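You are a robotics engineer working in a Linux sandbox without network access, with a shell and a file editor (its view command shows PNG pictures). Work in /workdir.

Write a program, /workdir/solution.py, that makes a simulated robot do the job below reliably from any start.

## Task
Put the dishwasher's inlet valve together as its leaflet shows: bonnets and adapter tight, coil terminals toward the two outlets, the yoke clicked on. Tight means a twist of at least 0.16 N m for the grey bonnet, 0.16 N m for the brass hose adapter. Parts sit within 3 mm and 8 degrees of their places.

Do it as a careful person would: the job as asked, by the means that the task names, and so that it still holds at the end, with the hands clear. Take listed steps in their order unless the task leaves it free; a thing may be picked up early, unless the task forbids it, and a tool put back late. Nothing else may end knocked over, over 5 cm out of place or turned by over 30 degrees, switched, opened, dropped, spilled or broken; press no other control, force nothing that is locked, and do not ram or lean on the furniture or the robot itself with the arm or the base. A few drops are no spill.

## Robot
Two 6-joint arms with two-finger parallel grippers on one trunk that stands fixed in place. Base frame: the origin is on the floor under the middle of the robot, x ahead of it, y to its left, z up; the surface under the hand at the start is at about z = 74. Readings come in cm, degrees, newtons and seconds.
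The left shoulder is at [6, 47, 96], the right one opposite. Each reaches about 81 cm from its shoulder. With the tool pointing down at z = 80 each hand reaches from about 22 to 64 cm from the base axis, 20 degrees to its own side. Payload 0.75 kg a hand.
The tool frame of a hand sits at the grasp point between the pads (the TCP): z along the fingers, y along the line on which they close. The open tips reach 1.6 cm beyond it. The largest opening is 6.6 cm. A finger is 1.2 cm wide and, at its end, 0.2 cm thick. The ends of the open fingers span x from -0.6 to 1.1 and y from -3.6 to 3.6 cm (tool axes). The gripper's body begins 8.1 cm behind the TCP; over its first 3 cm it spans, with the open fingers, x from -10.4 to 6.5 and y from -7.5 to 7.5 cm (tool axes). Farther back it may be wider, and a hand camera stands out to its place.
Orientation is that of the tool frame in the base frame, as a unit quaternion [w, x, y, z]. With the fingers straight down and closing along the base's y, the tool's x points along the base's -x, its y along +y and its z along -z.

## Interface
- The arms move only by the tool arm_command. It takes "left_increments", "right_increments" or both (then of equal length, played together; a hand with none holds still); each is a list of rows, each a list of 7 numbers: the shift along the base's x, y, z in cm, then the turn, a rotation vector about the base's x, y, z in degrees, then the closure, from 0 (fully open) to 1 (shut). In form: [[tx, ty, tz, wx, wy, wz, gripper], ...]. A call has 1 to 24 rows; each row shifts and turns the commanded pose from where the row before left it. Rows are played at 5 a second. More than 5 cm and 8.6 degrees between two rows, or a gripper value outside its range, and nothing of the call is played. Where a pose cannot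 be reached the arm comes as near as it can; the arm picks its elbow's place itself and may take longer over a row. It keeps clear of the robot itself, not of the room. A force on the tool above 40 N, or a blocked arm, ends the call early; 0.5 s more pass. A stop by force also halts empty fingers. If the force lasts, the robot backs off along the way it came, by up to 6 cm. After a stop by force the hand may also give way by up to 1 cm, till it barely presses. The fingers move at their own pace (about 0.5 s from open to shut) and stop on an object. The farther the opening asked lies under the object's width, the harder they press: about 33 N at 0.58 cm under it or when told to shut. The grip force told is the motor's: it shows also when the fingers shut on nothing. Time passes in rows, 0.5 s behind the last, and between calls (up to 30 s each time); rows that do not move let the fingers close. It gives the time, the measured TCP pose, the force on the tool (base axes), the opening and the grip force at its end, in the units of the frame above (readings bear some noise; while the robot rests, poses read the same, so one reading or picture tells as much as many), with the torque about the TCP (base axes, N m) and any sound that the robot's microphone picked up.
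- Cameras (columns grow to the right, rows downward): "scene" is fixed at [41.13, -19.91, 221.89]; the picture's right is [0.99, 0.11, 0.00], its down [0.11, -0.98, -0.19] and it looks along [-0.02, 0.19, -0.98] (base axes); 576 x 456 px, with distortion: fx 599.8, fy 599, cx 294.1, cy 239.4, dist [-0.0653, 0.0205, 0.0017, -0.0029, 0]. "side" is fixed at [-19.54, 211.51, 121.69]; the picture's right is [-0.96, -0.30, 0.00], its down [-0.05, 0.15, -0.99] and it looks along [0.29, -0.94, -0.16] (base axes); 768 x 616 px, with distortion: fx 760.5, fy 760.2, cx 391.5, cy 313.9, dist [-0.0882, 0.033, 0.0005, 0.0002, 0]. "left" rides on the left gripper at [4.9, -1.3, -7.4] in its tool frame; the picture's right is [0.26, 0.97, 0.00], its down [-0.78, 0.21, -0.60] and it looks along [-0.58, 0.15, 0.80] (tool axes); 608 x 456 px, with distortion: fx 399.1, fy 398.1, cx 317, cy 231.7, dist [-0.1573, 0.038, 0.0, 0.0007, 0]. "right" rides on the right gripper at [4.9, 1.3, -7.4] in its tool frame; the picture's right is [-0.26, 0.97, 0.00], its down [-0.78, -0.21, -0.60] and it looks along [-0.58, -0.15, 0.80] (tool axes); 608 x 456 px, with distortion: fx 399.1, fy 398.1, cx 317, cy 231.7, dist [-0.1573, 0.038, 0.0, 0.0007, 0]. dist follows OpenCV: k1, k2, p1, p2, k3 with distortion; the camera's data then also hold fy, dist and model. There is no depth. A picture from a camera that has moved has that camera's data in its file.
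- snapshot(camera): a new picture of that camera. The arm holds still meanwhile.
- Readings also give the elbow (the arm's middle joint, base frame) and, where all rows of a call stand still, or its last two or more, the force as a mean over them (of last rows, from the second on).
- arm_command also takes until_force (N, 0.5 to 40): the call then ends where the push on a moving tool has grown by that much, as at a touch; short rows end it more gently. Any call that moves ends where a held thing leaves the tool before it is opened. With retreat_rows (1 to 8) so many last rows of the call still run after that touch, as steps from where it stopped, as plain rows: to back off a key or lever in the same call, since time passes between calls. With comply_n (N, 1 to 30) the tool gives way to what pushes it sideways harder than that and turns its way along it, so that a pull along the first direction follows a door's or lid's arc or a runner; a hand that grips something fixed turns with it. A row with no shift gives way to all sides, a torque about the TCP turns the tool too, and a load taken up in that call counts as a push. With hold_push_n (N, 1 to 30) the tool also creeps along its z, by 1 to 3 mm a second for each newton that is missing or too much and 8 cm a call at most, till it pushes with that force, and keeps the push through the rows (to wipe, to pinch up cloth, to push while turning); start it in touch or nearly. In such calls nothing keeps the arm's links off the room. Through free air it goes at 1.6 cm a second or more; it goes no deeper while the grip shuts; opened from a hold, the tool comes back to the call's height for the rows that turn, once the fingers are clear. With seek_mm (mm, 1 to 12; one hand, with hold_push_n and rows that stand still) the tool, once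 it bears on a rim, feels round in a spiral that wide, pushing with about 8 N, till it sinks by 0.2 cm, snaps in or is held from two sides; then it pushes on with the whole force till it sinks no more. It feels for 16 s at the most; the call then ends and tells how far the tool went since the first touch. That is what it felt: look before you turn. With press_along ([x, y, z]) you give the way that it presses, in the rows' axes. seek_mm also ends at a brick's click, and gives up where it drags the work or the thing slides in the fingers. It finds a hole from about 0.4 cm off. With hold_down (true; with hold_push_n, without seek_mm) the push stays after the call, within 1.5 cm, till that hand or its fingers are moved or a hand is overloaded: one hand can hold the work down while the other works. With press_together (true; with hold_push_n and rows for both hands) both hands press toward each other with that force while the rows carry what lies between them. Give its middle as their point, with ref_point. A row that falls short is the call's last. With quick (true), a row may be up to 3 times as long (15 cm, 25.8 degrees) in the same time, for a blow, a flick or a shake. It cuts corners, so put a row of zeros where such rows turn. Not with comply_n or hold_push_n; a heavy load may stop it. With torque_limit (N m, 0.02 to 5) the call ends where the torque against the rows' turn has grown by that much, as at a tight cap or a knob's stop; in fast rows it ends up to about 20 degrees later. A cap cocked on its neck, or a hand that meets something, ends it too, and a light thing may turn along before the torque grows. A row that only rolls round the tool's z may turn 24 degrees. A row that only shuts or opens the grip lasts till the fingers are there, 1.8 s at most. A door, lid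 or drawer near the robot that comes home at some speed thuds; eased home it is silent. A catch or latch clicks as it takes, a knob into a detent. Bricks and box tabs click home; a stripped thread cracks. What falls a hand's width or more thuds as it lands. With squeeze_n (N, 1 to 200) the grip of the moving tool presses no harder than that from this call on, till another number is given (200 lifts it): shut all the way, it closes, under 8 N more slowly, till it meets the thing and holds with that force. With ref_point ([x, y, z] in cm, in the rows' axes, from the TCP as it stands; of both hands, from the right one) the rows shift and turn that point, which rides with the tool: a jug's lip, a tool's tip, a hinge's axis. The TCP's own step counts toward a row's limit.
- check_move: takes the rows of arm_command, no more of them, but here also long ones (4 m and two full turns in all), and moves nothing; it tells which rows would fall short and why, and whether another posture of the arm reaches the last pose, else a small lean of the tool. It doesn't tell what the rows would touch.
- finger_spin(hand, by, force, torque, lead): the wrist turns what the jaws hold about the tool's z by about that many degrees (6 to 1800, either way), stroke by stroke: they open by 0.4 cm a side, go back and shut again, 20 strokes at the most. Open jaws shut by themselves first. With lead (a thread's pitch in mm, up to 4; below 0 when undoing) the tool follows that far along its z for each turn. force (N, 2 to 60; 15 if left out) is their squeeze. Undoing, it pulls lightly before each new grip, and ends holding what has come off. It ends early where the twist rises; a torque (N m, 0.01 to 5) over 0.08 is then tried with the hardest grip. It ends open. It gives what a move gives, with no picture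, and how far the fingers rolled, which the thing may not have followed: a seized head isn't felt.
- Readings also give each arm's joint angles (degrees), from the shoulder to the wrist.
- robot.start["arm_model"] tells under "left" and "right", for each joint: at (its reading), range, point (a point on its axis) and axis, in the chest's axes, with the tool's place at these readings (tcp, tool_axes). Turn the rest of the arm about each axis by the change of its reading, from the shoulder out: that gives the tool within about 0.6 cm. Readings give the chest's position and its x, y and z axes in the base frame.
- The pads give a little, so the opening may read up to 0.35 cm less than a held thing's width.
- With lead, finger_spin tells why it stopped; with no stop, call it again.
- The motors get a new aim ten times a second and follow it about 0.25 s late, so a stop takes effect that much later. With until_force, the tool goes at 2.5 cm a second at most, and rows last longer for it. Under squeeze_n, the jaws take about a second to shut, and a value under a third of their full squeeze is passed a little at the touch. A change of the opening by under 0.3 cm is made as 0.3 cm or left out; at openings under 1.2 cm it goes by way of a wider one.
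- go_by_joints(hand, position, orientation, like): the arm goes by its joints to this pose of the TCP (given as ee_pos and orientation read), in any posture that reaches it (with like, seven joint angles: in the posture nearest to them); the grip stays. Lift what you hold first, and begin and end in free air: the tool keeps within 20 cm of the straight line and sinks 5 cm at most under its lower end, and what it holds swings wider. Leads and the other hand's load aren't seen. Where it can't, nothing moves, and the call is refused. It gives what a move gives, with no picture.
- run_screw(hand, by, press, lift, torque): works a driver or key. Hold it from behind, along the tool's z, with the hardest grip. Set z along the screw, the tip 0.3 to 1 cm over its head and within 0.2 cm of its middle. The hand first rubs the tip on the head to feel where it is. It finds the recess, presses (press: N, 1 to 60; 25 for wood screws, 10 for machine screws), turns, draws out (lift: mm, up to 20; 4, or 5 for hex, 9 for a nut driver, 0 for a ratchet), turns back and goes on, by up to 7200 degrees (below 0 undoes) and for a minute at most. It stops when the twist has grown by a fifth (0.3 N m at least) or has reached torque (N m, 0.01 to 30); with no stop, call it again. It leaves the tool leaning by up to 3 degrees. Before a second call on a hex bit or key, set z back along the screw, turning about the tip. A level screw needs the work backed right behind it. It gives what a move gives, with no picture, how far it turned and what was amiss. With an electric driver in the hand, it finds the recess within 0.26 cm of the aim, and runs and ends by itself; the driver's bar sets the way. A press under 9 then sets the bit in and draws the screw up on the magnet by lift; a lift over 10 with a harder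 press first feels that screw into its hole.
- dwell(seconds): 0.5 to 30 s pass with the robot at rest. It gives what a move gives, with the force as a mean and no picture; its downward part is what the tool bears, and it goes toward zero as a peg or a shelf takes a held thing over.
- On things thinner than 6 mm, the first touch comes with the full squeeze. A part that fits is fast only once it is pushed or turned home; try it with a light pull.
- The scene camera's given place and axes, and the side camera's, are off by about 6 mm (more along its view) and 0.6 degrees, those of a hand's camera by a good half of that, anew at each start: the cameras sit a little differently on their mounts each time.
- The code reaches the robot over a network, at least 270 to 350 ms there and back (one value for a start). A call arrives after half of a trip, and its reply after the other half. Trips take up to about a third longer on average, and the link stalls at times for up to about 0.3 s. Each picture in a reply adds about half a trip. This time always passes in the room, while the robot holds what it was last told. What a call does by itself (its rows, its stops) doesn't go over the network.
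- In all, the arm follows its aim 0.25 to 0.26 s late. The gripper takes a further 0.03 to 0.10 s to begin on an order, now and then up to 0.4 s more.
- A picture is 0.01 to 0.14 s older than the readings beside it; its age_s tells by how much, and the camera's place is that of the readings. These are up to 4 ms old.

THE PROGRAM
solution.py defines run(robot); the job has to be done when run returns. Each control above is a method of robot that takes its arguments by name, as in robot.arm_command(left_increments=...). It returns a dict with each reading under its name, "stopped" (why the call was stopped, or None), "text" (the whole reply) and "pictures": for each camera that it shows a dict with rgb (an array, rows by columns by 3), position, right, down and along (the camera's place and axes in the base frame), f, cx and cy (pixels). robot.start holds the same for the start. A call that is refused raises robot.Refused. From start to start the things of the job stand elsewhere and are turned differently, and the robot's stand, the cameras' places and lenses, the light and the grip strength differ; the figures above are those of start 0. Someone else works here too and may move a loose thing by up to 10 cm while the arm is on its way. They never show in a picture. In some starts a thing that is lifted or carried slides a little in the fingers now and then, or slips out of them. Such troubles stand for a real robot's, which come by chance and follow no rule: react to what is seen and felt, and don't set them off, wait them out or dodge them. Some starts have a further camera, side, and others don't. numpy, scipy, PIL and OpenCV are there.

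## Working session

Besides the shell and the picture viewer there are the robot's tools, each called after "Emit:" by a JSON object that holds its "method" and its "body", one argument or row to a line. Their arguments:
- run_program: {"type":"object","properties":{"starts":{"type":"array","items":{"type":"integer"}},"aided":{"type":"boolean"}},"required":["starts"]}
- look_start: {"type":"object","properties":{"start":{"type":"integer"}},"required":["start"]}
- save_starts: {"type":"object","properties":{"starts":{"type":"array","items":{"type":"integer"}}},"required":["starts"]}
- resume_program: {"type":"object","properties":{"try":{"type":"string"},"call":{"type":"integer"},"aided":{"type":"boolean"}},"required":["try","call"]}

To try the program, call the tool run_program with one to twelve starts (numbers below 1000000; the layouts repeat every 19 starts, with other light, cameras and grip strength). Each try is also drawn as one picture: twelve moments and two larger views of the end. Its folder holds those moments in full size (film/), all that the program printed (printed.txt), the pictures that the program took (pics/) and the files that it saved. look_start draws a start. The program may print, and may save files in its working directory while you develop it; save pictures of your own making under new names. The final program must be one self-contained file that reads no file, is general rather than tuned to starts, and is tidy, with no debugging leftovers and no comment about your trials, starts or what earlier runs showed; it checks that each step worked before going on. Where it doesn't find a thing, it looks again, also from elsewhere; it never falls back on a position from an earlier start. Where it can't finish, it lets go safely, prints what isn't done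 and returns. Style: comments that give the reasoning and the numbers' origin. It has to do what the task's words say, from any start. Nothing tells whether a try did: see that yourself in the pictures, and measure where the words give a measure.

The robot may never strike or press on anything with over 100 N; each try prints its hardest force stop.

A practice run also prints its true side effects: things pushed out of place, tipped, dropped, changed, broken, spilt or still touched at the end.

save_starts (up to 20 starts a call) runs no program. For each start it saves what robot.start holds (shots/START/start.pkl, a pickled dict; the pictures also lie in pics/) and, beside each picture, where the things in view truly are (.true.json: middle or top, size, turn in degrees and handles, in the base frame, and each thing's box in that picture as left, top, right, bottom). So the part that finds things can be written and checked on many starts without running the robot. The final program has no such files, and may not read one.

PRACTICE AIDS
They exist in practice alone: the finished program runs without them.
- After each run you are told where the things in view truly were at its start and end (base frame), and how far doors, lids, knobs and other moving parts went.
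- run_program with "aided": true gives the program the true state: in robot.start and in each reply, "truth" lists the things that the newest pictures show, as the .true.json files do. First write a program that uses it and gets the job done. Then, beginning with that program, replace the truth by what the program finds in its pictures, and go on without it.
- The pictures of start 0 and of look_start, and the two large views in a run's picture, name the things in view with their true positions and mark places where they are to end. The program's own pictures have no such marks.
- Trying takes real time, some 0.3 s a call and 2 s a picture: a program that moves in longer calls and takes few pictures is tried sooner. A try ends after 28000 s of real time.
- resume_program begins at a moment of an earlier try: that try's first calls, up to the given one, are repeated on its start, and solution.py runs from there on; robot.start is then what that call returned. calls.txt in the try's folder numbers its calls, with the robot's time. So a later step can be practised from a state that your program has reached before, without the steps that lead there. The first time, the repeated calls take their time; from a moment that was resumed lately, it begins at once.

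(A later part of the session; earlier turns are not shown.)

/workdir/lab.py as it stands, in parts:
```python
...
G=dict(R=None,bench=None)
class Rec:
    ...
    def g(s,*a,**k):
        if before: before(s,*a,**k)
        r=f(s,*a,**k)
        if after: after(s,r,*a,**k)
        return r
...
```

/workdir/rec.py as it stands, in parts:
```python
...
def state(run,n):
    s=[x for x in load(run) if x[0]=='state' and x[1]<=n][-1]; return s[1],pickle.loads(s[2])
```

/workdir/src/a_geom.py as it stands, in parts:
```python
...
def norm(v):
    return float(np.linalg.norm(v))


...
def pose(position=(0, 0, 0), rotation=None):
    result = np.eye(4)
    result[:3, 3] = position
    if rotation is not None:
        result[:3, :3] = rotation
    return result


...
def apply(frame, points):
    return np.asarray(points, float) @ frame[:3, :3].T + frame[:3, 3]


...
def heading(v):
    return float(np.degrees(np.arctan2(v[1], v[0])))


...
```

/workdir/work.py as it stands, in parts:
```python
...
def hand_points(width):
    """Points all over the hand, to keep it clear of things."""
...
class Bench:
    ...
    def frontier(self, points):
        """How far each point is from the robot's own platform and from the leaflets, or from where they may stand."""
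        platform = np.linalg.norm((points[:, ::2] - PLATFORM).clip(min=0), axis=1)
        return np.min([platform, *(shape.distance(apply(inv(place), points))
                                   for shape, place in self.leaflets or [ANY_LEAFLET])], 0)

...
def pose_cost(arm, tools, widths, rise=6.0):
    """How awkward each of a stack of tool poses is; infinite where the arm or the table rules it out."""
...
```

```bash
cd /workdir; cat src/g_bench.py src/c_belief.py
```

```text
# ----------------------------------------------------------------------------
# What stands on the bench, and keeping track of it
# ----------------------------------------------------------------------------
TABLE = 74.0
PLATFORM = (18.5, 84.5)  # x of its front and z of its top, each with the arm's own margin of 1.3 cm
DOWN = turn(180 * Y)
ANY_LEAFLET = (leaflet_shape(200), shift(54, 0, TABLE))  # it stands behind the parts, at the edge of the reach


class Thing(Link):
    def __init__(self, belief, kind):
        super().__init__(belief, None, shift(40, 5, TABLE), np.zeros(6))
        self.kind, self.shape = kind, kind.shape
        self.lost, self.seen = True, False
        self.haunts = []  # poses from which it had to be moved, as it couldn't be fitted from there

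    def put(self, place, doubt):
        """Declares the thing to be resting on the table, within about `doubt` cm of a place."""
        self.reset(None, place, self.rest_sigma(doubt, place))
        self.lost = False

    def rest_sigma(self, doubt, place):
        spins = not self.kind.round or abs(place[2, 2]) < 0.9
        level = (0.01, 0.1, 0.1) if self.kind is BODY else (0.025, 0.4, 0.4)
        return np.array([doubt, doubt, *level, min(doubt * 40 / self.kind.size, 8) if spins else 0.1])

    def slack(self):
        """How it is apt to stray unnoticed, in its parent's axes: in the hand, in the valve or on the table."""
        if isinstance(self.parent, Tool):
            return np.array([0.06, 0.01, 0.1, 0.5, 2.5, 0.5])
        if self.parent:
            return np.array([0.04, 0.04, 0.1, 1, 1, 0.1 if self.kind.round else 2])
        return self.rest_sigma(0.1, self.local)

    @property
    def pivot(self):
        return PAD if isinstance(self.parent, Tool) else apply(self.local, self.kind.middle)

    @property
    def middle(self):
        return apply(self.pose, self.kind.middle)


class Shot:
    """A picture with the readings that go with it, so that it can be used again once the arm is known better."""

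    def __init__(self, arm):
        self.arm, self.picture = arm, arm.snapshot()
        self.joints, self.width = arm.joints, arm.width

    def chain(self):
        """The camera's chain as it stood then; with this, a shot can serve the filter as a reference."""
        tool = self.arm.tool
        now, tool.joints = tool.joints, self.joints
        result = self.arm.camera.chain()
        tool.joints = now
        return result

    @property
    def camera(self):
        return self.arm.tool.frames(self.joints)[-1] @ self.arm.camera.local

    def pixels(self, points):
        return self.picture.project(apply(inv(self.camera), points))

    def on_level(self, pixel, z):
        camera = self.camera
        ray = camera[:3, :3] @ self.picture.rays(pixel)
        return camera[:3, 3] + ray * (z - camera[2, 3]) / ray[2]

    def in_front(self, solids):
        """The fingers and other solids (shape, place), in the camera's frame."""
        back = inv(self.camera)
        return [(finger_shape(round(self.width, 1)), inv(self.arm.camera.local))] + [
            (shape, back @ place) for shape, place in solids]

    def faces(self, points):
        """Which points are near enough, and seen steeply enough, for things there to be made out."""
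        camera = self.camera
        rays = points - camera[:3, 3]
        distance = np.linalg.norm(rays, axis=-1)
        return (distance < 45) & (-rays[..., 2] > 0.6 * distance) & (rays @ camera[:3, 2] > 0.6 * distance)

    def sees(self, points, solids=(), margin=3):
        """Which points are in the picture and not hidden."""
        local = apply(inv(self.camera), points)
        seen = (local[..., 2] > 1) & self.picture.inside(self.picture.project(local), margin)
        for shape, place in self.in_front(solids):
            seen[seen] = ~shape.hides(inv(place)[:3, 3], apply(inv(place), local[seen]))
        return seen


class Bench:
    def __init__(self, robot):
        self.belief = Belief()
        self.arms = {name: Arm(robot, name, self.belief) for name in SHOULDERS}
        # In the order of searching: what is plain to see comes first and is then masked.
        self.things = [Thing(self.belief, kind) for kind in (
            BODY, ORANGE_COIL, BLUE_COIL, ADAPTER, STRAINER, RESTRICTOR, DIAPHRAGM, DIAPHRAGM, BLOCK, YOKE,
            BONNET, BONNET, PLUNGER, PLUNGER)]
        self.body = self.things[0]
        self.leaflets = []  # (shape, place)

    @property
    def present(self):
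        return [thing for thing in self.things if not thing.lost and not (thing.parent is self.body and self.body.lost)]

    @property
    def carrier(self):
        return next((arm for arm in self.arms.values() if arm.held), None)

    def nearest_arm(self, point):
        return min(self.arms.values(), key=lambda arm: norm(arm.shoulder - point))

    def solids(self, thing=None):
        """Shapes and places of all that may hide a thing."""
        return [(other.shape, other.pose) for other in self.present if other is not thing]

    def measure(self, shot, thing, slack):
        """Matches a thing near its expected place, allowing it to have strayed by `slack` (sigmas in its parent)."""
        place = self.belief.relation(thing, shot)[0]
        cov = 2 * self.belief.spread(thing, shot) + thing.in_own_axes(slack) + reading_noise(place)
        return match(shot.picture, thing.shape, place, cov, shot.in_front(self.solids(thing)))

    def check(self, shot, thing):
        """Corrects a thing's place by a picture. True if it is there, False if it isn't, None if it can't be told."""
        slack = strayed = thing.slack()
        seen = self.measure(shot, thing, slack)
        if seen.in_view < 0.2:
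            return None
        # What is in the hand can't be mistaken for anything else, so it is sought farther afield.
        for factor in (5, 14) if thing is shot.arm.held else (5,):
            if seen.support < 0.62:
                wider = self.measure(shot, thing, factor * slack)
                if wider.support > seen.support + 0.12:
                    seen, strayed = wider, 0.6 * factor * slack
        if seen.support < thing.kind.least_support:
            return None if seen.in_view < 0.45 else False
        if self.belief.surprise(thing, shot, seen.place, seen.information) > 3.5:
            thing.loosen(2 * strayed)
        self.belief.update(thing, shot, seen.place, seen.information)
        thing.seen = True
        return True

    def look(self, arm, *focus):
        """Takes a picture and corrects the places of some things by it; each has to be about where it should."""
        shot = Shot(arm)
        for thing in focus:
            if not thing.lost and self.check(shot, thing) is False:
                thing.lost = True
                raise Trouble(f"the {thing.kind.name} isn't where it should be")

    def frontier(self, points):
        """How far each point is from the robot's own platform and from the leaflets, or from where they may stand."""
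        platform = np.linalg.norm((points[:, ::2] - PLATFORM).clip(min=0), axis=1)
        return np.min([platform, *(shape.distance(apply(inv(place), points))
                                   for shape, place in self.leaflets or [ANY_LEAFLET])], 0)

    def gap(self, points, ignore=()):
        """The least distance of some points from the leaflet and the things."""
        least = self.frontier(points).min()
        for thing in self.present:
            if thing not in ignore:
                local = apply(inv(thing.pose), points)
                local = local[np.linalg.norm(local, axis=1) < thing.kind.size + 3]
                if len(local):
                    least = min(least, thing.shape.distance(local).min())
        return least

    def clearance(self, tool, width, held=None):
        """The least distance of a hand, and of what it holds, from the table, the leaflet and the things."""
        points = hand_points(round(float(width), 1))
        if held is not None:
            points = np.r_[points, apply(held.local, held.kind.points[::3])]
        points = apply(tool, points)
        return min(points[:, 2].min() - TABLE, self.gap(points, [held]))

    def route(self, arm, goal):
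        """Corners of a path, in joint angles, over whatever stands between a hand and a pose; None if there is none."""
        start, last = arm.pose, arm.tool.joints_for(goal)
        if joint_room(last) < 0:
            return None
        ends = [(tool[:3, 3], self.clearance(tool, arm.width, arm.held)) for tool in (start, goal)]
        for rise, inward in ((0, 0), (1.5, 0), (3, 0), (5, 0), (5, 2), (8, 0), (8, 3), (12, 4), (17, 6), (12, 12)):
            # Drawing the hand in keeps it within reach and off the leaflet.
            over = [pose(rise * Z - inward * toward(heading(tool[:3, 3] - arm.shoulder))) @ tool
                    for tool in (start, goal)]
            corners = [arm.joints, *np.clip(arm.tool.joints_for(np.array(over)), JOINT_LOW, JOINT_HIGH), last]
            tools = (arm.tool.frames(joints)[-1] for joints in arm.paced(corners, 1.5))
            # 2 cm covers the sag of the arm; near its ends a path needn't be clearer than they are.
            if all(self.clearance(tool, arm.width, arm.held)
                   >= min(2.0, *(gap - 0.2 + 0.3 * norm(tool[:2, 3] - end[:2]) for end, gap in ends)) for tool in tools):
                return corners
        return None

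    def travel(self, arm, goal):
        corners = self.route(arm, goal)
        if corners is None:
            raise NoWay(f"the {arm.name} arm has no clear way")
        arm.follow(arm.paced(corners, 2.2 if arm.held else 3.2))
        # What the arm's model misses changes with its posture.
        arm.tool.base.loosen((0.01, 0.01, 0.01, 0.02, 0.02, 0.02))

    def face(self, arm, point, distance=18.0, earlier=()):
        """Takes a hand's camera to where it looks down on a point, if it can from another side than `earlier`.

        Returns the direction in which the camera then stands from the point.
        """
        spot = apply(arm.camera.local, distance * unit((0, -0.2, 1)))  # in the picture, just above the fingers
        outward = pose(point) @ turn(heading(point - arm.shoulder) * Z)
        tools = np.array([outward @ turn(-tilt * Y) @ DOWN @ turn(roll * Z) @ pose(-spot)
                          for tilt in (-15, 0, 15, 30, 45) for roll in range(0, 360, 30)])
        joints = arm.tool.joints_for(tools)
        sides = ((tools @ arm.camera.local)[:, :3, 3] - point) / distance
        # A slanting view shows a thing's height as well as its place.
        costs = 0.1 * np.abs(joints - arm.joints).sum(1) + 200 * np.abs(sides[:, 2] - sides[:, 2].clip(0.8, 0.9))
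        costs += sum(100 * (0.7 - np.linalg.norm(sides - side, axis=1)).clip(min=0) for side in earlier)
        width = arm.width if arm.held else WIDEST
        for index, in cheapest(np.where(joint_room(joints) > 3, costs, np.inf)):
            if self.clearance(tools[index], width, arm.held) > 2 and self.route(arm, tools[index]):
                self.travel(arm, tools[index])
                if arm.closure and not arm.held:
                    arm.open(width)
                return sides[index]
        raise NoWay(f"the {arm.name} hand has nowhere to look from")

    def park(self, busy=None):
        """Sends the arms, but for a busy one, to their own sides."""
        for arm in self.arms.values():
            if arm is not busy and norm((arm.pose - parking(arm))[:3, 3]) > 6:
                self.travel(arm, parking(arm))


def parking(arm):
    return pose(arm.shoulder * (0, 1.07, 0) + (32, 0, 102)) @ DOWN


# ----------------------------------------------------------------------------
# One Kalman filter holds the errors of both arms and the poses of all things.
# Each picture thus calibrates the arm while it places the things in view.
# ----------------------------------------------------------------------------
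class Belief:
    def __init__(self):
        self.links = []
        self.cov = np.zeros((0, 0))

    def add(self, link, sigma):
        """Makes room for a link's six unknowns and returns their place in the state."""
        self.links.append(link)
        self.cov = np.pad(self.cov, (0, 6))
        self.cov[-6:, -6:] = np.diag(np.square(sigma))
        return slice(len(self.cov) - 6, len(self.cov))

    def relation(self, link, reference):
        """A link's pose in the reference's frame (None: the base frame), and its slopes by the state."""
        place, slopes = link.chain()
        if reference is not None:
            origin, origin_slopes = reference.chain()
            place = inv(origin) @ place
            slopes = slopes - adjoint(inv(place)) @ origin_slopes
        return place, slopes

    def spread(self, link, reference):
        slopes = self.relation(link, reference)[1]
        return slopes @ self.cov @ slopes.T

    def surprise(self, link, reference, measured, information):
        """By how many standard deviations a measured pose differs from the expected one."""
        place, slopes = self.relation(link, reference)
        error = six(inv(place) @ measured)
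        weight = np.linalg.solve(np.eye(6) + information @ slopes @ self.cov @ slopes.T, information)
        return float(np.sqrt(abs(error @ weight @ error)))

    def update(self, link, reference, measured, information):
        place, slopes = self.relation(link, reference)
        cross = self.cov @ slopes.T
        gain = cross @ np.linalg.solve(np.eye(6) + information @ slopes @ cross, information)
        change = gain @ six(inv(place) @ measured)
        self.cov -= gain @ cross.T
        self.cov = (self.cov + self.cov.T) / 2
        for each in self.links:
            each.correct(change[each.index])


class Link:
    """An uncertain pose, fixed to a parent link or (None) to the base frame."""

    def __init__(self, belief, parent, local, sigma):
        self.belief, self.parent, self.local = belief, parent, local
        self.index = belief.add(self, sigma)

    def correct(self, change):
        self.local = self.local @ step(change)

    def parent_chain(self):
        return self.parent.chain() if self.parent else (np.eye(4), np.zeros((6, len(self.belief.cov))))

    def chain(self):
        """The pose in the base frame, and how it moves in its own axes with each number of the state."""
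        origin, slopes = self.parent_chain()
        slopes = adjoint(inv(self.local)) @ slopes
        slopes[:, self.index] += np.eye(6)
        return origin @ self.local, slopes

    @property
    def pose(self):
        return self.parent.pose @ self.local if self.parent else self.local

    def attach(self, parent):
        """Hands the link over to another parent without moving it."""
        self.local, slopes = self.belief.relation(self, parent)
        self.parent = parent
        cov = self.belief.cov
        cov[self.index] = slopes @ cov
        cov[:, self.index] = cov @ slopes.T

    @property
    def pivot(self):
        """The point in the parent's frame about which the link is apt to turn."""
        return self.local[:3, 3]

    def in_own_axes(self, sigma, pivot=None):
        """The covariance of errors that are given along the parent's axes, about a pivot."""
        axes = adjoint(inv(self.local) @ pose(self.pivot if pivot is None else pivot))
        return axes @ np.diag(np.square(sigma)) @ axes.T

    def loosen(self, sigma, pivot=None):
        self.belief.cov[self.index, self.index] += self.in_own_axes(sigma, pivot)

    def reset(self, parent, local, sigma):
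        self.parent, self.local = parent, local
        self.belief.cov[self.index] = self.belief.cov[:, self.index] = 0
        self.loosen(sigma)
```

```bash
cd /workdir; cat src/i_plan.py; cat rec.py rr.py
```

```text
# ----------------------------------------------------------------------------
# Choosing grasps and places to set things down
# ----------------------------------------------------------------------------
GAP = 1.2  # the open fingers are this much wider than the part
PLUMB_REACH = (31.0, 55.0)  # from a shoulder, with the fingers straight down and the elbow well bent
FOOTPRINT = np.array([(-6.2, -4.8), (6.2, 7.4)])  # of the body with its outlets
VIEW = np.array([-0.58, 0, 0.8])  # of the hand cameras, in the tool's axes
COMPASS = np.array([turn(angle * Z) for angle in range(0, 360, 15)])
HAND_CORNERS = np.array([(x, y, high[2]) for low, high in HAND_BOXES for x in (low[0], high[0])
                         for y in (low[1], high[1])])


class Grasps:
    """All the ways to take one kind of part, as tool poses in the part's frame (but for its like turns)."""

    def __init__(self, kind):
        rows = []
        for number, (point, axis, width) in enumerate(kind.grips):
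            closing = np.eye(4) if axis is None else pose(rotation=swing(Y, axis))
            for depth, pitch, flip in itertools.product((0.6, 0.35, 0.1), range(-180, 180, 15), (0, 180)):
                if flip and len(kind.spins) > 1:
                    continue
                # What is to be screwed is held on the roll axis; the rest in the middle of the fingertips.
                across = 0.05 if kind.screws and pitch == 0 else 0.33
                tool = pose(point) @ closing @ turn(pitch * Y) @ DOWN @ turn(flip * Z) @ shift(-across, 0, depth - TIP)
                if kind.shape.distance(apply(tool, hand_points(width + 0.3))).min() > 0.03:
                    fits = number == 0 and abs(pitch) <= (0 if kind.screws else 45)
                    rows.append((tool, width, fits, 40 * (0.6 - depth) + 4 * number))
        self.tools, self.widths, self.fits, self.costs = map(np.array, zip(*rows))


grasps_of = functools.lru_cache(maxsize=None)(Grasps)


def tip_height(tools, widths):
    """The z of the opened fingers' lowest corner."""
    up = tools[..., 2, :]
    return (up[..., 3] + TIP * up[..., 2] + np.minimum(-0.12 * up[..., 0], 0.86 * up[..., 0])
            - np.abs(up[..., 1]) * ((widths + GAP) / 2 + 0.23))


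def pose_cost(arm, tools, widths, rise=6.0):
    """How awkward each of a stack of tool poses is; infinite where the arm or the table rules it out."""
    joints = arm.tool.joints_for(tools)
    room = np.minimum(joint_room(joints), joint_room(arm.tool.joints_for(shift(z=rise) @ tools)))
    up, tips = tools[..., 2, :], tip_height(tools, widths)
    body = up[..., 3] + (up[..., :3] @ HAND_CORNERS.T).min(-1)
    tilt = np.degrees(np.arccos(np.clip(-up[..., 2], -1, 1)))
    # The pads turn a part that they don't meet squarely, so the closing axis should be level.
    # A camera that looks nearly level can't tell how far off things are.
    cost = (tilt + 150 * np.abs(up[..., 1]) + 100 * (0.6 + up[..., :3] @ VIEW).clip(min=0) + 150 / (room.clip(min=0) + 2)
            + 0.04 * np.abs(joints[..., 5]) + 0.1 * np.abs(joints[..., 3]))
    return np.where((room > 1.5) & (tips > TABLE + 0.1) & (body > TABLE + 0.6) & (tilt < 60), cost, np.inf)


def beside_body(places, points):
    """How far each point is from the body's footprint, for each of a stack of its poses."""
    local = (points[:, :2] - places[..., None, :2, 3]) @ places[..., :2, :2]
    return np.linalg.norm(local - local.clip(*FOOTPRINT), axis=-1)


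def revisits(part, places):
    """How often a part has already lain much as in each of a stack of poses, to no avail."""
    axes = [2] if part.kind.round else [0, 2]
    return sum((np.linalg.norm(places[..., :2, 3] - haunt[:2, 3], axis=-1) < 4)
               & (np.sum(places[..., :3, axes] * haunt[:3, axes], -2).min(-1) > 0.75) for haunt in part.haunts)


def first(option):
    return option[0]


class Planner:
    def __init__(self, bench):
        self.bench, self.body = bench, bench.body
        self.reserved = np.zeros((0, 4, 4))  # poses of the body's footprint that are to be kept free
        self.setbacks = 0  # since the last step that was done
        self.random = np.random.default_rng(0)
        # The table is convex, so it is there wherever things stood around.
        self.table = ConvexHull(np.concatenate([apply(thing.pose, thing.kind.points)[:, :2] for thing in bench.present]))

    def on_table(self, points):
        """How far within the known table each point lies."""
        return -(points[..., :2] @ self.table.equations[:, :2].T + self.table.equations[:, 2]).max(-1)

    def screw_room(self, arm, places):
        """For a pose of the body, or a stack, how far its three threads are within where a hand can screw."""
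        axes = (places @ np.transpose([(*at, 0, 1) for at in (INLET, *SEATS)])).swapaxes(-1, -2)[..., :3]
        reach = np.linalg.norm((axes - arm.shoulder)[..., :2], axis=-1)
        # The camera mount swings 11.5 cm wide of the axis, 15.5 cm over the table.
        aloft = self.bench.frontier(axes.reshape(-1, 3) + (11.5, 0, 15.5)).reshape(reach.shape) - 1
        return np.min([reach - PLUMB_REACH[0], PLUMB_REACH[1] - reach, aloft], axis=(0, -1))

    @property
    def worker(self):
        """The arm that does the screwing."""
        return max(self.bench.arms.values(), key=lambda arm: self.screw_room(arm, self.body.pose))

    @property
    def body_is_handy(self):
        return self.screw_room(self.worker, self.body.pose) > 0

    def shuffled(self, costs):
        """What has failed again and again is better tried another way."""
        return costs + self.random.uniform(0, 15 * max(self.setbacks - 1, 0), costs.shape)

    def hand_fits(self, tool, width, part, margin):
        """Whether the open hand can come straight down to a pose without touching anything but the part."""
        points = apply(tool, hand_points(round(float(width), 1)))
        return self.bench.gap(np.concatenate([points + height * Z for height in (0, 0.8, 1.8, 3)]), [part]) > margin

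    def pick_options(self, arm, part):
        """A function that gives, for the index of a grasp, its cheapest turn that is clear: (cost, tool in the part)."""
        grasps = grasps_of(part.kind)
        tools = part.kind.spins[:, None] @ grasps.tools
        costs = self.shuffled(pose_cost(arm, part.pose @ tools, grasps.widths) + grasps.costs)

        @functools.lru_cache(maxsize=None)
        def best(index):
            width = grasps.widths[index] + GAP
            for margin, extra in ((0.8, 0), (0.2, 25)):
                for spin, in cheapest(costs[:, index]):
                    tool = part.pose @ tools[spin, index]
                    raised = apply(inv(part.pose) @ shift(z=1.5) @ tool, hand_points(round(float(width), 1)))
                    if part.shape.distance(raised).min() > 0.2 and self.hand_fits(tool, width, part, margin):
                        return costs[spin, index] + extra, tools[spin, index]
            return np.inf, None

        return costs.min(0), best

    def fit_option(self, arm, seat, part, grasp, width):
        """The best way to bring a part, held by a grasp, into its seat: (cost, its turn in the body)."""
        if seat.kind.screws and (angle_between(grasp[:3, 2], -Z) > 5 or norm(grasp[:2, 3]) > 0.45):
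            return np.inf, None
        tools = self.body.pose @ shift(*seat.at, seat.free) @ part.kind.spins @ grasp
        costs = pose_cost(arm, tools, width, seat.gates[0] - seat.free + STROKE)
        if seat.kind.screws:
            # Screwing starts at the far end of the hand's roll.
            costs += np.where(arm is self.worker, 0.5 * np.abs(arm.tool.joints_for(tools)[:, 5] + 150), np.inf)
        for margin, extra in ((0.6, 0), (0.1, 10)):
            for spin, in cheapest(costs):
                # The fingertips may come to rest on a rim a little early.
                if self.hand_fits(shift(z=0.3) @ tools[spin], width + GAP, part, margin):
                    return costs[spin] + extra, part.kind.spins[spin]
        return np.inf, None

    def elbow_room(self, spots, part):
        """How far each spot on the table is from all else."""
        points = np.c_[spots, np.full(len(spots), TABLE + 0.25)]
        others = [(thing.shape, thing.pose) for thing in self.bench.present if thing is not part]
        return np.min([self.bench.frontier(points) - 3, *beside_body(self.reserved, points) - 2,
                       *(shape.distance(apply(inv(place), points + height * Z))
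                         for shape, place in others for height in (0, 1))], 0)

    def spots(self, part):
        """Free spots on the table, and the cost of working from each."""
        spots = PLAN[::8, ::8, :2].reshape(-1, 2)
        spots = spots[self.on_table(spots) > 1]
        room = self.elbow_room(spots, part) - part.kind.radius
        reach = np.linalg.norm(spots - self.worker.shoulder[:2], axis=1)
        beyond = (reach - PLUMB_REACH[1] + 1).clip(min=0)
        costs = (40 * (beyond > 0) + 15 * beyond + 5 * (PLUMB_REACH[0] + 3 - reach).clip(min=0)
                 + 12 * (5 - room).clip(min=0) + 0.7 * np.linalg.norm(spots - part.middle[:2], axis=1))
        return spots[room > 0.7], costs[room > 0.7]

    def righting_cost(self, part, rests, moves, exactly=False):
        """How awkward it is to take a fallen part, in each of a stack of poses, with a hand that can turn it up.

        `exactly` also minds the things around, for a single pose.
        """
        side = rests[..., :3, :3] @ part.kind.next_up(moves)
        headings = np.round(np.degrees(np.arctan2(side[..., 1], side[..., 0])) / 15).astype(int) % 24
        slanted = COMPASS[headings] @ turn(45 * Y) @ DOWN @ shift(z=-TIP)
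        slanted[..., :3, 3] += (rests @ (*part.kind.middle, 1))[..., :3] + 0.5 * Z
        tools = [slanted, slanted @ turn(180 * Z)]
        return np.min([pose_cost(arm, tool, 2.0) + (np.inf if exactly and not self.hand_fits(tool, 5, part, 0.6) else 0)
                       for arm in self.bench.arms.values() for tool in tools], 0).clip(max=250)

    def place_option(self, arm, part, grasp, width, spots, spot_costs):
        """The most useful way to set down a part held by a grasp: (cost, pose to let go in, pose it comes to rest in)."""
        kind, stances = part.kind, []
        for (rest, moves), spin in itertools.product(kind.rests, kind.spins[::max(len(kind.spins) // 2, 1)]):
            rest = rest @ spin
            for lean in {0} if moves else {0, kind.lean, -kind.lean}:
                stance = kind.standing(turn(lean * (rest @ grasp)[:3, 1]) @ pose(rotation=rest[:3, :3]))
                # Where the fingertips would touch the table first, the part falls the last few millimetres.
                fall = max(0.1 - tip_height(stance @ grasp, width), 0)
                if (stance @ grasp)[2, 2] < -0.5 and abs((stance @ grasp)[2, 1]) < 0.2 and fall < 0.6:
                    stances.append((shift(z=fall) @ stance, rest, abs(lean) + 100 * fall, moves))
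        reach = np.linalg.norm(spots - arm.shoulder[:2], axis=1)
        near = np.flatnonzero(reach < 72)
        near = near[np.argsort(spot_costs[near] + 2 * reach[near].clip(min=55))][:60]
        if not stances or not len(near):
            return np.inf, None, None
        frames = np.array([shift(*spot, TABLE) for spot in spots[near]])[:, None] @ COMPASS
        costs = np.array([pose_cost(arm, shift(z=0.2) @ frames @ stance @ grasp, width, 4.0) + cost + spot_costs[near, None]
                          + 100 * revisits(part, frames @ rest)
                          + (300 * moves + self.righting_cost(part, frames @ rest, moves) if moves else 0)
                          for stance, rest, cost, moves in stances])
        choice = (np.inf, None, None)
        for index, spot, yaw in cheapest(costs, 300):
            cost, moves = costs[index, spot, yaw], stances[index][3]
            stance, rest = (frames[spot, yaw] @ each for each in stances[index][:2])
            if cost < choice[0] and self.hand_fits(stance @ grasp, width + GAP, part, 0.8):
                if moves:
                    cost += self.righting_cost(part, rest, moves, True) - self.righting_cost(part, rest, moves)
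                choice = min(choice, (cost, stance, rest), key=first)
        return choice

    def direct(self, parts, seat):
        """The best grasp from which one of the parts goes straight into the seat: (cost, arm, part, grasp, width)."""
        choice, grasps = (np.inf,), grasps_of(seat.kind)
        for arm, part in itertools.product(self.bench.arms.values(), parts):
            bounds, best = self.pick_options(arm, part)
            for index, in cheapest(np.where(grasps.fits, bounds, np.inf)):
                if bounds[index] < choice[0]:
                    cost = self.fit_option(arm, seat, part, grasps.tools[index], grasps.widths[index])[0]
                    if cost + bounds[index] < choice[0]:
                        choice = min(choice, (cost + best(index)[0], arm, part, best(index)[1], grasps.widths[index]), key=first)
        return choice

    def relay(self, parts):
        """The best grasp for moving one of the parts to a handier place or onto its foot; returns as `direct`."""
        choice = (np.inf,)
        for part in parts:
            grasps, spots = grasps_of(part.kind), self.spots(part)
            for arm in self.bench.arms.values():
                bounds, best = self.pick_options(arm, part)
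                for index, in cheapest(bounds):
                    if bounds[index] < choice[0] and best(index)[0] < choice[0]:
                        cost = self.place_option(arm, part, grasps.tools[index], grasps.widths[index], *spots)[0]
                        choice = min(choice, (cost + best(index)[0], arm, part, best(index)[1], grasps.widths[index]), key=first)
        return choice

    def unblock(self, part):
        """The best grasp for moving something away from a part that no hand can get at; returns as `direct`."""
        self.reserved = pose(part.middle)[None]
        loose = [thing for thing in self.bench.present
                 if thing.parent is None and thing.kind.grips and thing not in (part, self.body)]
        for thing in sorted(loose, key=lambda thing: norm(thing.middle - part.middle)):
            if norm(thing.middle - part.middle) < 14 and (choice := self.relay([thing]))[0] < np.inf:
                return choice
        return (np.inf,)

    def next_grasp(self, parts, seat):
        """The grasp that best gets one of the parts on its way to a seat; returns as `direct`."""
        if (choice := self.direct(parts, seat))[0] < np.inf:
            return choice
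        for part in parts:
            part.haunts.append(part.pose)
        choice = self.relay(parts)
        return choice if choice[0] < np.inf else self.unblock(parts[0])

    def body_move(self, handle):
        """The cheapest way to slide the body to where it can be worked on, gripping it by `handle`.

        Returns the arm, the grasp on the handle, its width, the body's poses on the way, and the parts in the way.
        """
        start, pivot = self.body.pose, pose(apply(self.body.pose, (*INLET, 0)))
        moves = np.array([(x, y, 0, 0, 0, yaw) for x in np.arange(-21, 22, 1.5) for y in np.arange(-21, 22, 1.5)
                          for yaw in range(-90, 91, 15)])
        ends = pivot @ np.array([step(move) for move in moves]) @ inv(pivot) @ start
        room = np.max([self.screw_room(arm, ends) for arm in self.bench.arms.values()], 0)
        corners = np.array([(x, y, 0, 1) for x in FOOTPRINT[:, 0] for y in FOOTPRINT[:, 1]])
        corners = (ends @ corners.T).swapaxes(1, 2)[..., :3]
        overhang = -self.on_table(corners).min(1)
        fit = (room > 1) & (overhang < 2) & (self.bench.frontier(corners.reshape(-1, 3)).reshape(-1, 4).min(1) > 2)
        moves, room, overhang = moves[fit], room[fit], overhang[fit]
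        paths = np.reshape([step(share * move) for move in moves for share in np.linspace(0.15, 1, 6)], (-1, 6, 4, 4))
        paths = pivot @ paths @ inv(pivot) @ start
        costs = (np.linalg.norm(moves[:, :2], axis=1) + 0.1 * np.abs(moves[:, 5])
                 + 8 * (3.5 - room).clip(min=0) + 4 * overhang.clip(min=0))
        blocked = {}
        for thing in self.bench.present:
            if thing.parent is None and thing is not self.body:
                gaps = beside_body(paths, apply(thing.pose, thing.kind.points[::5])).min(2)
                blocked[thing] = (gaps.min(1) < 0.5) | (gaps[:, -1] < 1.5)
                # Only the job's own parts may be moved out of the way.
                costs += np.where(blocked[thing], 30 if thing.kind.grips else np.inf, 3 * (3 - gaps[:, -1]).clip(min=0))
        grasps, holds = grasps_of(handle.kind), []
        for arm in self.bench.arms.values():
            bounds, best = self.pick_options(arm, handle)
            holds += [(*best(index), arm, grasps.widths[index]) for index, in cheapest(bounds, 25)]
        holds = sorted((hold for hold in holds if hold[1] is not None), key=first)
        for index, in cheapest(self.shuffled(costs)):
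            for _, grasp, arm, width in holds:
                tools = paths[index] @ inv(start) @ handle.pose @ grasp
                if np.isfinite(pose_cost(arm, tools, width)).all() and all(
                        self.bench.frontier(apply(tool, HAND_POINTS)).min() > 1 for tool in tools):
                    return arm, grasp, width, paths[index], [thing for thing in blocked if blocked[thing][index]]
        raise NoWay("there is no place to work on the valve body")
"""reads a traced run's rec.pkl"""
from lab import *
import glob
def load(run):
    out=[]
    with open(f'/workdir/runs/{run}/rec.pkl','rb') as f:
        try:
            while True: out.append(pickle.load(f))
        except EOFError: pass
    return out
def replies(run): return {x[1]:x for x in load(run) if x[0]=='reply'}
def state(run,n):
    s=[x for x in load(run) if x[0]=='state' and x[1]<=n][-1]; return s[1],pickle.loads(s[2])
"""python3 rr.py RUN first last: replies with the true state of what is near the hand"""
from rec import *
R=replies(sys.argv[1])
for n in range(int(sys.argv[2]),int(sys.argv[3])+1):
    _,_,name,k,r=R[n]
    if name=='snapshot': print(n,'snap'); continue
    h=k.get('hand') or ('left' if 'left_increments' in k else 'right'); T=r.get('truth') or []
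    body=next((x for x in T if 'valve body' in x['name']),None); near=[x for x in T if x['name'] in KINDS and x is not body and norm(np.array(x['centre'][:2])-r[h+'_ee_pos'][:2])<3.5]
    near=sorted(near,key=lambda x:-x['centre'][2])[:int(sys.argv[4]) if len(sys.argv)>4 else 1]
    print(n,name[:3],len(k.get(h+'_increments',[])),{a:b for a,b in k.items() if a in('hold_push_n','torque_limit')}.values().__repr__()[12:-1],r[h+'_ee_pos'],r[h+'_force'],r[h+'_wrist_torque'],r[h+'_gripper_width'],
      body and (body['centre'][:2],body['yaw'],body['tilt']),[(x['name'].split()[-1],apply(inv(place_of(body)),x['centre']).round(2).tolist() if body else x['centre'],x['yaw'],x['tilt']) for x in near],'STOP' if r['stopped'] else '',*[l for l in r['text'].split('\n') if 'heard' in l])
```

```bash
cd /workdir; cat > t.py <<'E'
from rec import *
n,job=state('039_start14',1084); print(n)
b=job.bench; G['bench']=b
for t in b.things: print(t.kind.name,t.lost,t.middle,heading(t.pose[:3,0]).round(),t.parent is b.body)
print([ (p[:3,3],heading(p[:3,0])) for s,p in b.leaflets])
part=b.things[2]; g=grasps_of(part.kind); print(len(g.tools),g.fits.sum())
for arm in b.arms.values():
    tools=part.pose@g.tools
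    c=pose_cost(arm,tools,g.widths)
    print(arm.name,np.isfinite(c).sum(), norm((part.middle-arm.shoulder)[:2]))
    for i in np.argsort(c)[:8]:
        if np.isfinite(c[i]):
            pts=apply(tools[i],hand_points(round(g.widths[i]+GAP,1)))
            print(i,c[i].round(),g.fits[i],g.widths[i],tools[i][:3,2],'front',b.frontier(pts).min().round(1),'gap',b.gap(pts,[part]).round(1), [b.frontier(pts+h*Z).min().round(1) for h in (1.8,3)])
E
python3 t.py; grep -n "" runs/039_start14/log.txt | grep -E "to grip|!!|set down|slid" | tail -30
```

```text
1084
445: [699] to grip bonnet left at [47.65 18.46 79.93] tilt 0 pitch 0
460: [719] to grip bonnet left at [47.64 18.47 79.71] tilt 0 pitch 0
475: [739] to grip bonnet left at [47.67 18.52 79.53] tilt 0 pitch 0
516: [784] to grip bonnet right at [46.   -1.98 75.76] tilt 35 pitch 75
525: [799] to set down
531: [813] set down [30.71  0.79 85.89]
532: [813] to grip bonnet left at [35.48  0.54 76.94] tilt 0 pitch 0
568:!! [873] Setback: the bonnet didn't enter its seat.
570: [875] to set down
576: [887] set down [38.55 32.25 85.23]
577: [887] to grip bonnet left at [40.97 32.   76.94] tilt 0 pitch 0
622: [951] to grip bonnet left at [41.85 17.73 79.91] tilt 0 pitch 0
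637: [972] to grip bonnet left at [41.92 17.65 79.75] tilt 0 pitch 0
656: [995] to grip bonnet left at [41.97 17.53 79.56] tilt 0 pitch 0
698: [1042] to grip orange coil left at [64.19 11.36 75.5 ] tilt 30 pitch 30
713: [1072] to set down
719: [1084] set down [43.29 28.98 83.61]
720:!! [1084] Setback: no hand can take the next part.
721:!! [1084] Setback: no hand can take the next part.
722:!! [1084] Setback: no hand can take the next part.
723:!! [1084] Setback: no hand can take the next part.
724:!! [1084] Setback: no hand can take the next part.
725:!! [1084] Setback: no hand can take the next part.
726:!! [1084] Setback: no hand can take the next part.
727:!! [1084] Setback: no hand can take the next part.
728:!! [1084] Setback: no hand can take the next part.
729:!! [1084] Setback: no hand can take the next part.
730:!! [1084] Setback: no hand can take the next part.
731:!! [1084] Setback: no hand can take the next part.
732:!! [1085] Not done: blue coil, orange coil, yokeTraceback (most recent call last):
  File "/workdir/t.py", line 4, in <module>
    for t in b.things: print(t.kind.name,t.lost,t.middle,heading(t.pose[:3,0]).round(),t.parent is b.body)
                                                         ^^^^^^^^^^^^^^^^^^^^^^^^^^^
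AttributeError: 'float' object has no attribute 'round'
```

```bash
cd /workdir; cat src/h_find.py
```

```text
# ----------------------------------------------------------------------------
# Finding things
# ----------------------------------------------------------------------------
CELL = 0.25
PLAN = np.moveaxis(np.mgrid[17:80:CELL, -38:48:CELL, TABLE:TABLE + 1], 0, -1)[:, :, 0]  # what the hands can reach


def covered(picture, solids):
    """Which pixels some solids cover; they are given as (shape, place in the camera's frame)."""
    mask = np.zeros(picture.rgb.shape[:2], np.uint8)
    for shape, place in solids:
        for hull in shape.hulls:
            local = apply(place, hull)
            local = local[local[:, 2] > 0.7 * np.linalg.norm(local[:, :2], axis=1)]
            if len(local):
                cv2.fillConvexPoly(mask, cv2.convexHull(picture.project(local).astype(np.int32)), 1)
    return mask


def grown(mask, pixels):
    return cv2.dilate(mask, np.ones((2 * pixels + 1,) * 2)) > 0


def leaflet_place(shots):
    """The middle of the leaflet's foot line, which is a long step from the grey table to white card; or None."""
    steps, counts = np.zeros((2, *PLAN.shape[:2]), np.float32)
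    for shot in shots:
        seen = shot.sees(PLAN)
        level = np.log(shot.picture.sample(cv2.blur(shot.picture.rgb, (3, 3)).min(2), shot.pixels(PLAN)) + 5.0)
        both = seen[4:] & seen[:-4]
        steps[2:-2] += both * np.clip((level[4:] - level[:-4]) / 0.3, -1, 1)
        counts[2:-2] += both
    steps /= np.maximum(counts, 1)
    best, place = 0.5, None
    for yaw in np.arange(-30, 30.1, 1.0):
        along = np.arange(-LEAFLET_WIDTH / 2, LEAFLET_WIDTH / 2, CELL)[:, None] * toward(yaw + 90)[:2] / CELL
        line = np.zeros((len(along) + 1,) * 2, np.float32)
        line[tuple(np.round(along + len(along) // 2).astype(int).T)] = 1 / len(along)
        scores = cv2.filter2D(steps, -1, line, borderType=cv2.BORDER_CONSTANT)
        if scores.max() > best:
            # The white face begins about 6 mm behind the card's lower edge.
            best, place = scores.max(), pose(PLAN.reshape(-1, 3)[scores.argmax()], rot(yaw * Z)) @ shift(-0.6)
    return place


class Search:
    """The search for one lost thing in one picture."""

    def __init__(self, bench, shot, thing):
        self.shot, self.picture, self.kind = shot, shot.picture, thing.kind
        self.others = shot.in_front(bench.solids() + bench.leaflets)
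        self.riders = [(other.shape, other.local) for other in bench.things if other.parent is thing]
        self.free = ~grown(covered(self.picture, self.others), 5)
        self.painted = self.picture.painted(self.kind.colour) & self.free
        self.edges = self.picture.any_edge * self.free
        self.askew = np.sqrt(bench.belief.spread(shot, None).diagonal()[3:].max())  # how far the camera may be off

    def in_front(self, place):
        return self.others + [(shape, place @ local) for shape, local in self.riders]

    def spots(self):
        """Where there are edges in the thing's colour with plain table around them, as (how clearly, point)."""
        points = PLAN + 1.5 * Z
        pixels = self.shot.pixels(points)
        seen = self.shot.faces(points) & self.picture.inside(pixels)
        own, others = (self.picture.sample(self.edges * mask, pixels) * seen / np.float32(255)
                       for mask in (self.painted, ~self.painted))
        scale = min(self.kind.radius, 0.8 * self.kind.size) / CELL
        blobs = cv2.GaussianBlur(own, (0, 0), 0.55 * scale) - cv2.GaussianBlur(own + others / 2, (0, 0), 1.5 * scale)
        peaks = seen & (blobs > 0.06) & (blobs == cv2.dilate(blobs, np.ones((2 * int(scale) + 1,) * 2)))
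        return list(zip(blobs[peaks], points[peaks]))

    def guesses(self, spot):
        """Places near a spot where the outline fits well: the best of each rest, and the best in other turns."""
        shot, kind, back = self.shot, self.kind, inv(self.shot.camera)
        per_cm, pixel = self.picture.focal[0] / norm(apply(back, spot)), shot.pixels(spot)
        stride = int(kind.radius * per_cm / 35) + 1
        reach = int((1.0 + 0.3 * kind.radius) * per_cm / stride)
        found = {}
        for number, (rest, _) in enumerate(kind.rests):
            height = apply(rest, kind.middle)[2]
            for yaw in np.arange(0, 360 / len(kind.spins) if abs(rest[2, 2]) > 0.99 else 360, 7.5):
                stance = shift(z=-height) @ turn(yaw * Z) @ rest
                place = back @ pose(shot.on_level(pixel, TABLE + height)) @ stance
                _, _, pixels, normals, weights = self.picture.outline(kind.shape, place, self.in_front(place))
                if len(pixels) < 12:
                    continue
                scores = self.picture.best_shifts(pixels, normals, weights, reach, stride)
                moved = (np.array(np.unravel_index(scores.argmax(), scores.shape))[::-1] - reach) * stride
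                if scores.max() > found.get((number, yaw // 90), (0,))[0]:
                    found[number, yaw // 90] = (scores.max(), number,
                                                pose(shot.on_level(pixel + moved, TABLE + height)) @ stance)
        ranked = sorted(found.values(), key=lambda guess: -guess[0])
        return [place for rank, (score, number, place) in enumerate(ranked) if score > ranked[0][0] - 0.15
                and sum(other[1] == number for other in ranked[:rank]) < 1 + 2 * (number == 0 or rank < 3)]

    def fit(self, place):
        axes = adjoint(inv(place) @ pose(apply(place, self.kind.middle)))
        sigma = np.array([0.15, 0.15, 0, 0, 0, 4]) + self.askew * np.array([0.05, 0.05, 0.3, 1, 1, 0])
        place = inv(self.shot.camera) @ place
        return match(self.picture, self.kind.shape, place, axes @ np.diag(sigma ** 2) @ axes.T, self.in_front(place))

    def rate(self, place):
        """How well a place is borne out (0 to 1), and by how many points of the outline.

        The outline has to lie on edges, hold the thing's colour and have plain table around it.
        """
        seen = self.fit(place)
        mask = covered(self.picture, [(self.kind.shape, seen.place)])
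        around = self.free & grown(mask, 12) & ~grown(mask, 4)
        colour = np.sum(self.painted & (mask > 0)) / (mask.sum() + 1)
        clutter = self.edges[around].sum() / 255 / (around.sum() + 1)
        return seen.support * min(colour / 0.5, 1) - max(clutter - 0.3, 0), seen.points


def likeliest(guesses, searches):
    """The guess that some pictures bear out best: (mean rating, lowest rating, place)."""
    best = (-np.inf, 0, 0, None)
    for place in guesses:
        ratings, points = np.transpose([search.rate(place) for search in searches])
        # Each point on an edge speaks for a guess and each one off against it; a slight edge to the upright one.
        evidence = np.sum((ratings - 0.4) * points) + (place[2, 2] > 0.9) * 0.04 * points.sum()
        if evidence > best[0]:
            best = (evidence, np.average(ratings, weights=points + 1), ratings.min(), place)
    return best[1:]


class Finder:
    def __init__(self, bench):
        self.bench = bench
        self.sides = []  # (point, direction) of the views so far

    def shoot(self, point, distance, arm=None):
        """A picture of a point, from another side than the last ones."""
        arm = arm or self.bench.carrier or self.bench.nearest_arm(point)
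        self.bench.park(busy=arm)
        earlier = [side for other, side in self.sides[-12:] if norm(other - point) < 6]
        self.sides.append((point, self.bench.face(arm, point, distance, earlier)))
        return Shot(arm)

    def sweep(self, start, distance):
        """Yields pictures till all that the hands can reach has been in view, working outward from a point."""
        cells = PLAN[20:-30:12, 28:-16:12].reshape(-1, 3) + Z
        while len(cells):
            first = np.linalg.norm(cells - start, axis=1).argmin()
            target = cells[np.linalg.norm(cells - cells[first], axis=1) < 0.4 * distance].mean(0)
            cells = np.delete(cells, first, 0)
            try:
                shot = self.shoot(target, distance)
            except NoWay:
                continue
            near = np.linalg.norm(cells - shot.camera[:3, 3], axis=1) < 1.35 * distance
            cells = cells[~(near & shot.sees(cells, margin=25) & shot.sees(cells + 2 * Z) & shot.sees(cells - Z))]
            yield shot

    def candidates(self, thing, shots, witnesses=()):
        """Yields (guesses, the searches that bear the best of them out, that one) for the spots in some pictures."""
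        searches = [Search(self.bench, shot, thing) for shot in [*shots, *witnesses]]
        spots = [(clarity, spot, search) for search in searches[:len(shots)] for clarity, spot in search.spots()]
        for _, spot, search in sorted(spots, key=lambda row: -row[0])[:8 + 2 * len(shots)]:
            guesses = search.guesses(spot)
            rating, _, place = likeliest(guesses, [search])
            if rating > 0.42:
                # Pictures agree on a place only once the arms are calibrated.
                points = apply(place, thing.kind.points[::4])
                panel = [search] + [other for other in searches if other is not search and search.askew < 1
                                    and other.shot.faces(points).all()
                                    and other.shot.sees(points, self.bench.solids()).mean() > 0.9][:3]
                rating, _, place = likeliest(guesses, panel)
                if rating > 0.42:
                    yield guesses, panel, place

    def confirm(self, thing, guesses, panel, place):
        """Looks closely at a candidate, from up to three sides. Returns its place if it is borne out, else None."""
        for look in range(3):
            middle = apply(place, thing.kind.middle)
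            panel.append(Search(self.bench, self.shoot(middle, 15 + thing.kind.radius), thing))
            guesses += panel[-1].guesses(middle)
            rating, _, place = likeliest(guesses, panel)
            closely = panel[-1].rate(place)[0]
            if rating < 0.36 or closely < 0.25:
                return None
            # From one side, a stray edge or two may pass for a fallen part.
            if rating > 0.47 and closely > 0.38 and place[2, 2] > 0.9:
                return place
        return place if rating > 0.42 else None

    def find(self, thing, shots, witnesses=()):
        """Finds a lost thing in some pictures and makes sure of it. True if that worked."""
        for guesses, panel, place in self.candidates(thing, shots, witnesses):
            with contextlib.suppress(NoWay):
                if (place := self.confirm(thing, guesses, panel, place)) is not None:
                    thing.put(place, 1.0)
                    for search in panel[::-1]:
                        seen = search.fit(place)
                        if seen.support > thing.kind.least_support:
                            self.bench.belief.update(thing, search.shot, seen.place, seen.information)
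                    return True
        return False

    def search(self, thing):
        """Looks for a lost thing: where it was, then farther and farther around, then all over from closer by."""
        for distance in (27, 20):
            shots = []
            for shot in self.sweep(thing.middle, distance):
                if self.find(thing, [shot], shots[-3:]):
                    return True
                shots = [*shots[-3:], shot]
        return False

    def calibrate(self, body):
        """Views the body from all sides with each hand, which gives the arms' errors. Returns the pictures."""
        bench, belief, prior, sightings, shots = self.bench, self.bench.belief, self.bench.belief.cov.copy(), [], []
        for arm, distance in itertools.product(bench.arms.values(), (27, 25, 23, 21, 20, 19, 18)):
            shot = self.shoot(body.middle, distance, arm)
            if not any(other.arm is arm for other in shots):
                # The fingers tell how the camera sits on the hand.
                seen = match(shot.picture, finger_shape(shot.width), inv(arm.camera.local),
                             belief.spread(arm.tool, arm.camera))
                sightings.append((arm.tool, arm.camera, seen.place, seen.information))
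                belief.update(*sightings[-1])
            shots.append(shot)
            seen = bench.measure(shot, body, np.zeros(6))
            if seen.support > 0.55:
                sightings.append((body, shot, seen.place, seen.information))
                belief.update(*sightings[-1])
        # The first updates were linearised far from the truth, so all are made again from where they ended.
        for _ in range(3):
            belief.cov = prior.copy()
            for sighting in sightings:
                belief.update(*sighting)
        if len(sightings) < len(shots) or max(belief.surprise(*sighting) for sighting in sightings) > 6:
            raise Trouble("the views of the valve body don't agree")
        return shots

    def survey(self):
        """Finds the body, calibrates the arms on it, and finds the leaflet and the parts."""
        bench, body = self.bench, self.bench.body
        for arm in bench.arms.values():
            arm.go_by_joints(arm.tool.joints_for(parking(arm)))
        shots = list(self.sweep(np.array([30, 40, TABLE]), 30))
        place = next((search.shot.camera @ search.fit(place).place
                      for _, (search,), place in self.candidates(body, shots) if search.rate(place)[0] > 0.55), None)
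        if place is None:
            raise Trouble("the valve body is nowhere to be seen")
        body.put(shift(*place[:2, 3], TABLE) @ turn(heading(place[:3, 0]) * Z), 5.0)
        shots += self.calibrate(body)
        place = leaflet_place(shots)
        if place is None:
            raise Trouble("the leaflet is nowhere to be seen")
        # The next bench's leaflet stands to the right of this one, a little farther back.
        bench.leaflets = [(leaflet_shape(LEAFLET_WIDTH), place),
                          (leaflet_shape(60), pose(place[:3, 3] + (2, -30 - LEAFLET_WIDTH / 2, 0)))]
        for thing in bench.things:
            if thing.lost:
                self.find(thing, shots)
```

```bash
cd /workdir; sed -i 's/heading(t.pose\[:3,0\]).round()/round(heading(t.pose[:3,0]))/' t.py; python3 t.py
```

```text
1084
valve body False [44.63 16.76 76.65] -177 False
orange coil False [43.02 32.09 75.51] -105 False
blue coil False [56.    1.53 75.5 ] -80 False
adapter False [44.88 12.69 79.95] -177 True
strainer False [44.86 12.73 78.93] -177 True
restrictor False [44.84 12.7  77.28] -177 True
diaphragm False [41.49 17.98 77.64] -177 True
diaphragm False [47.5  18.32 77.64] -177 True
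plunger block False [54.65 28.93 74.82] 107 False
yoke False [ 32.21 -14.14  74.95] 95 False
bonnet False [41.55 17.95 79.48] -177 True
bonnet False [47.54 18.28 79.46] -177 True
plunger False [47.54 18.26 79.55] -177 True
plunger False [41.51 17.96 79.51] -177 True
[(array([71.91,  5.91, 74.  ]), 9.0), (array([ 73.91, -45.09,  74.  ]), 0.0)]
288 42
left 0 67.58427558200268
right 0 69.68025797494064
```

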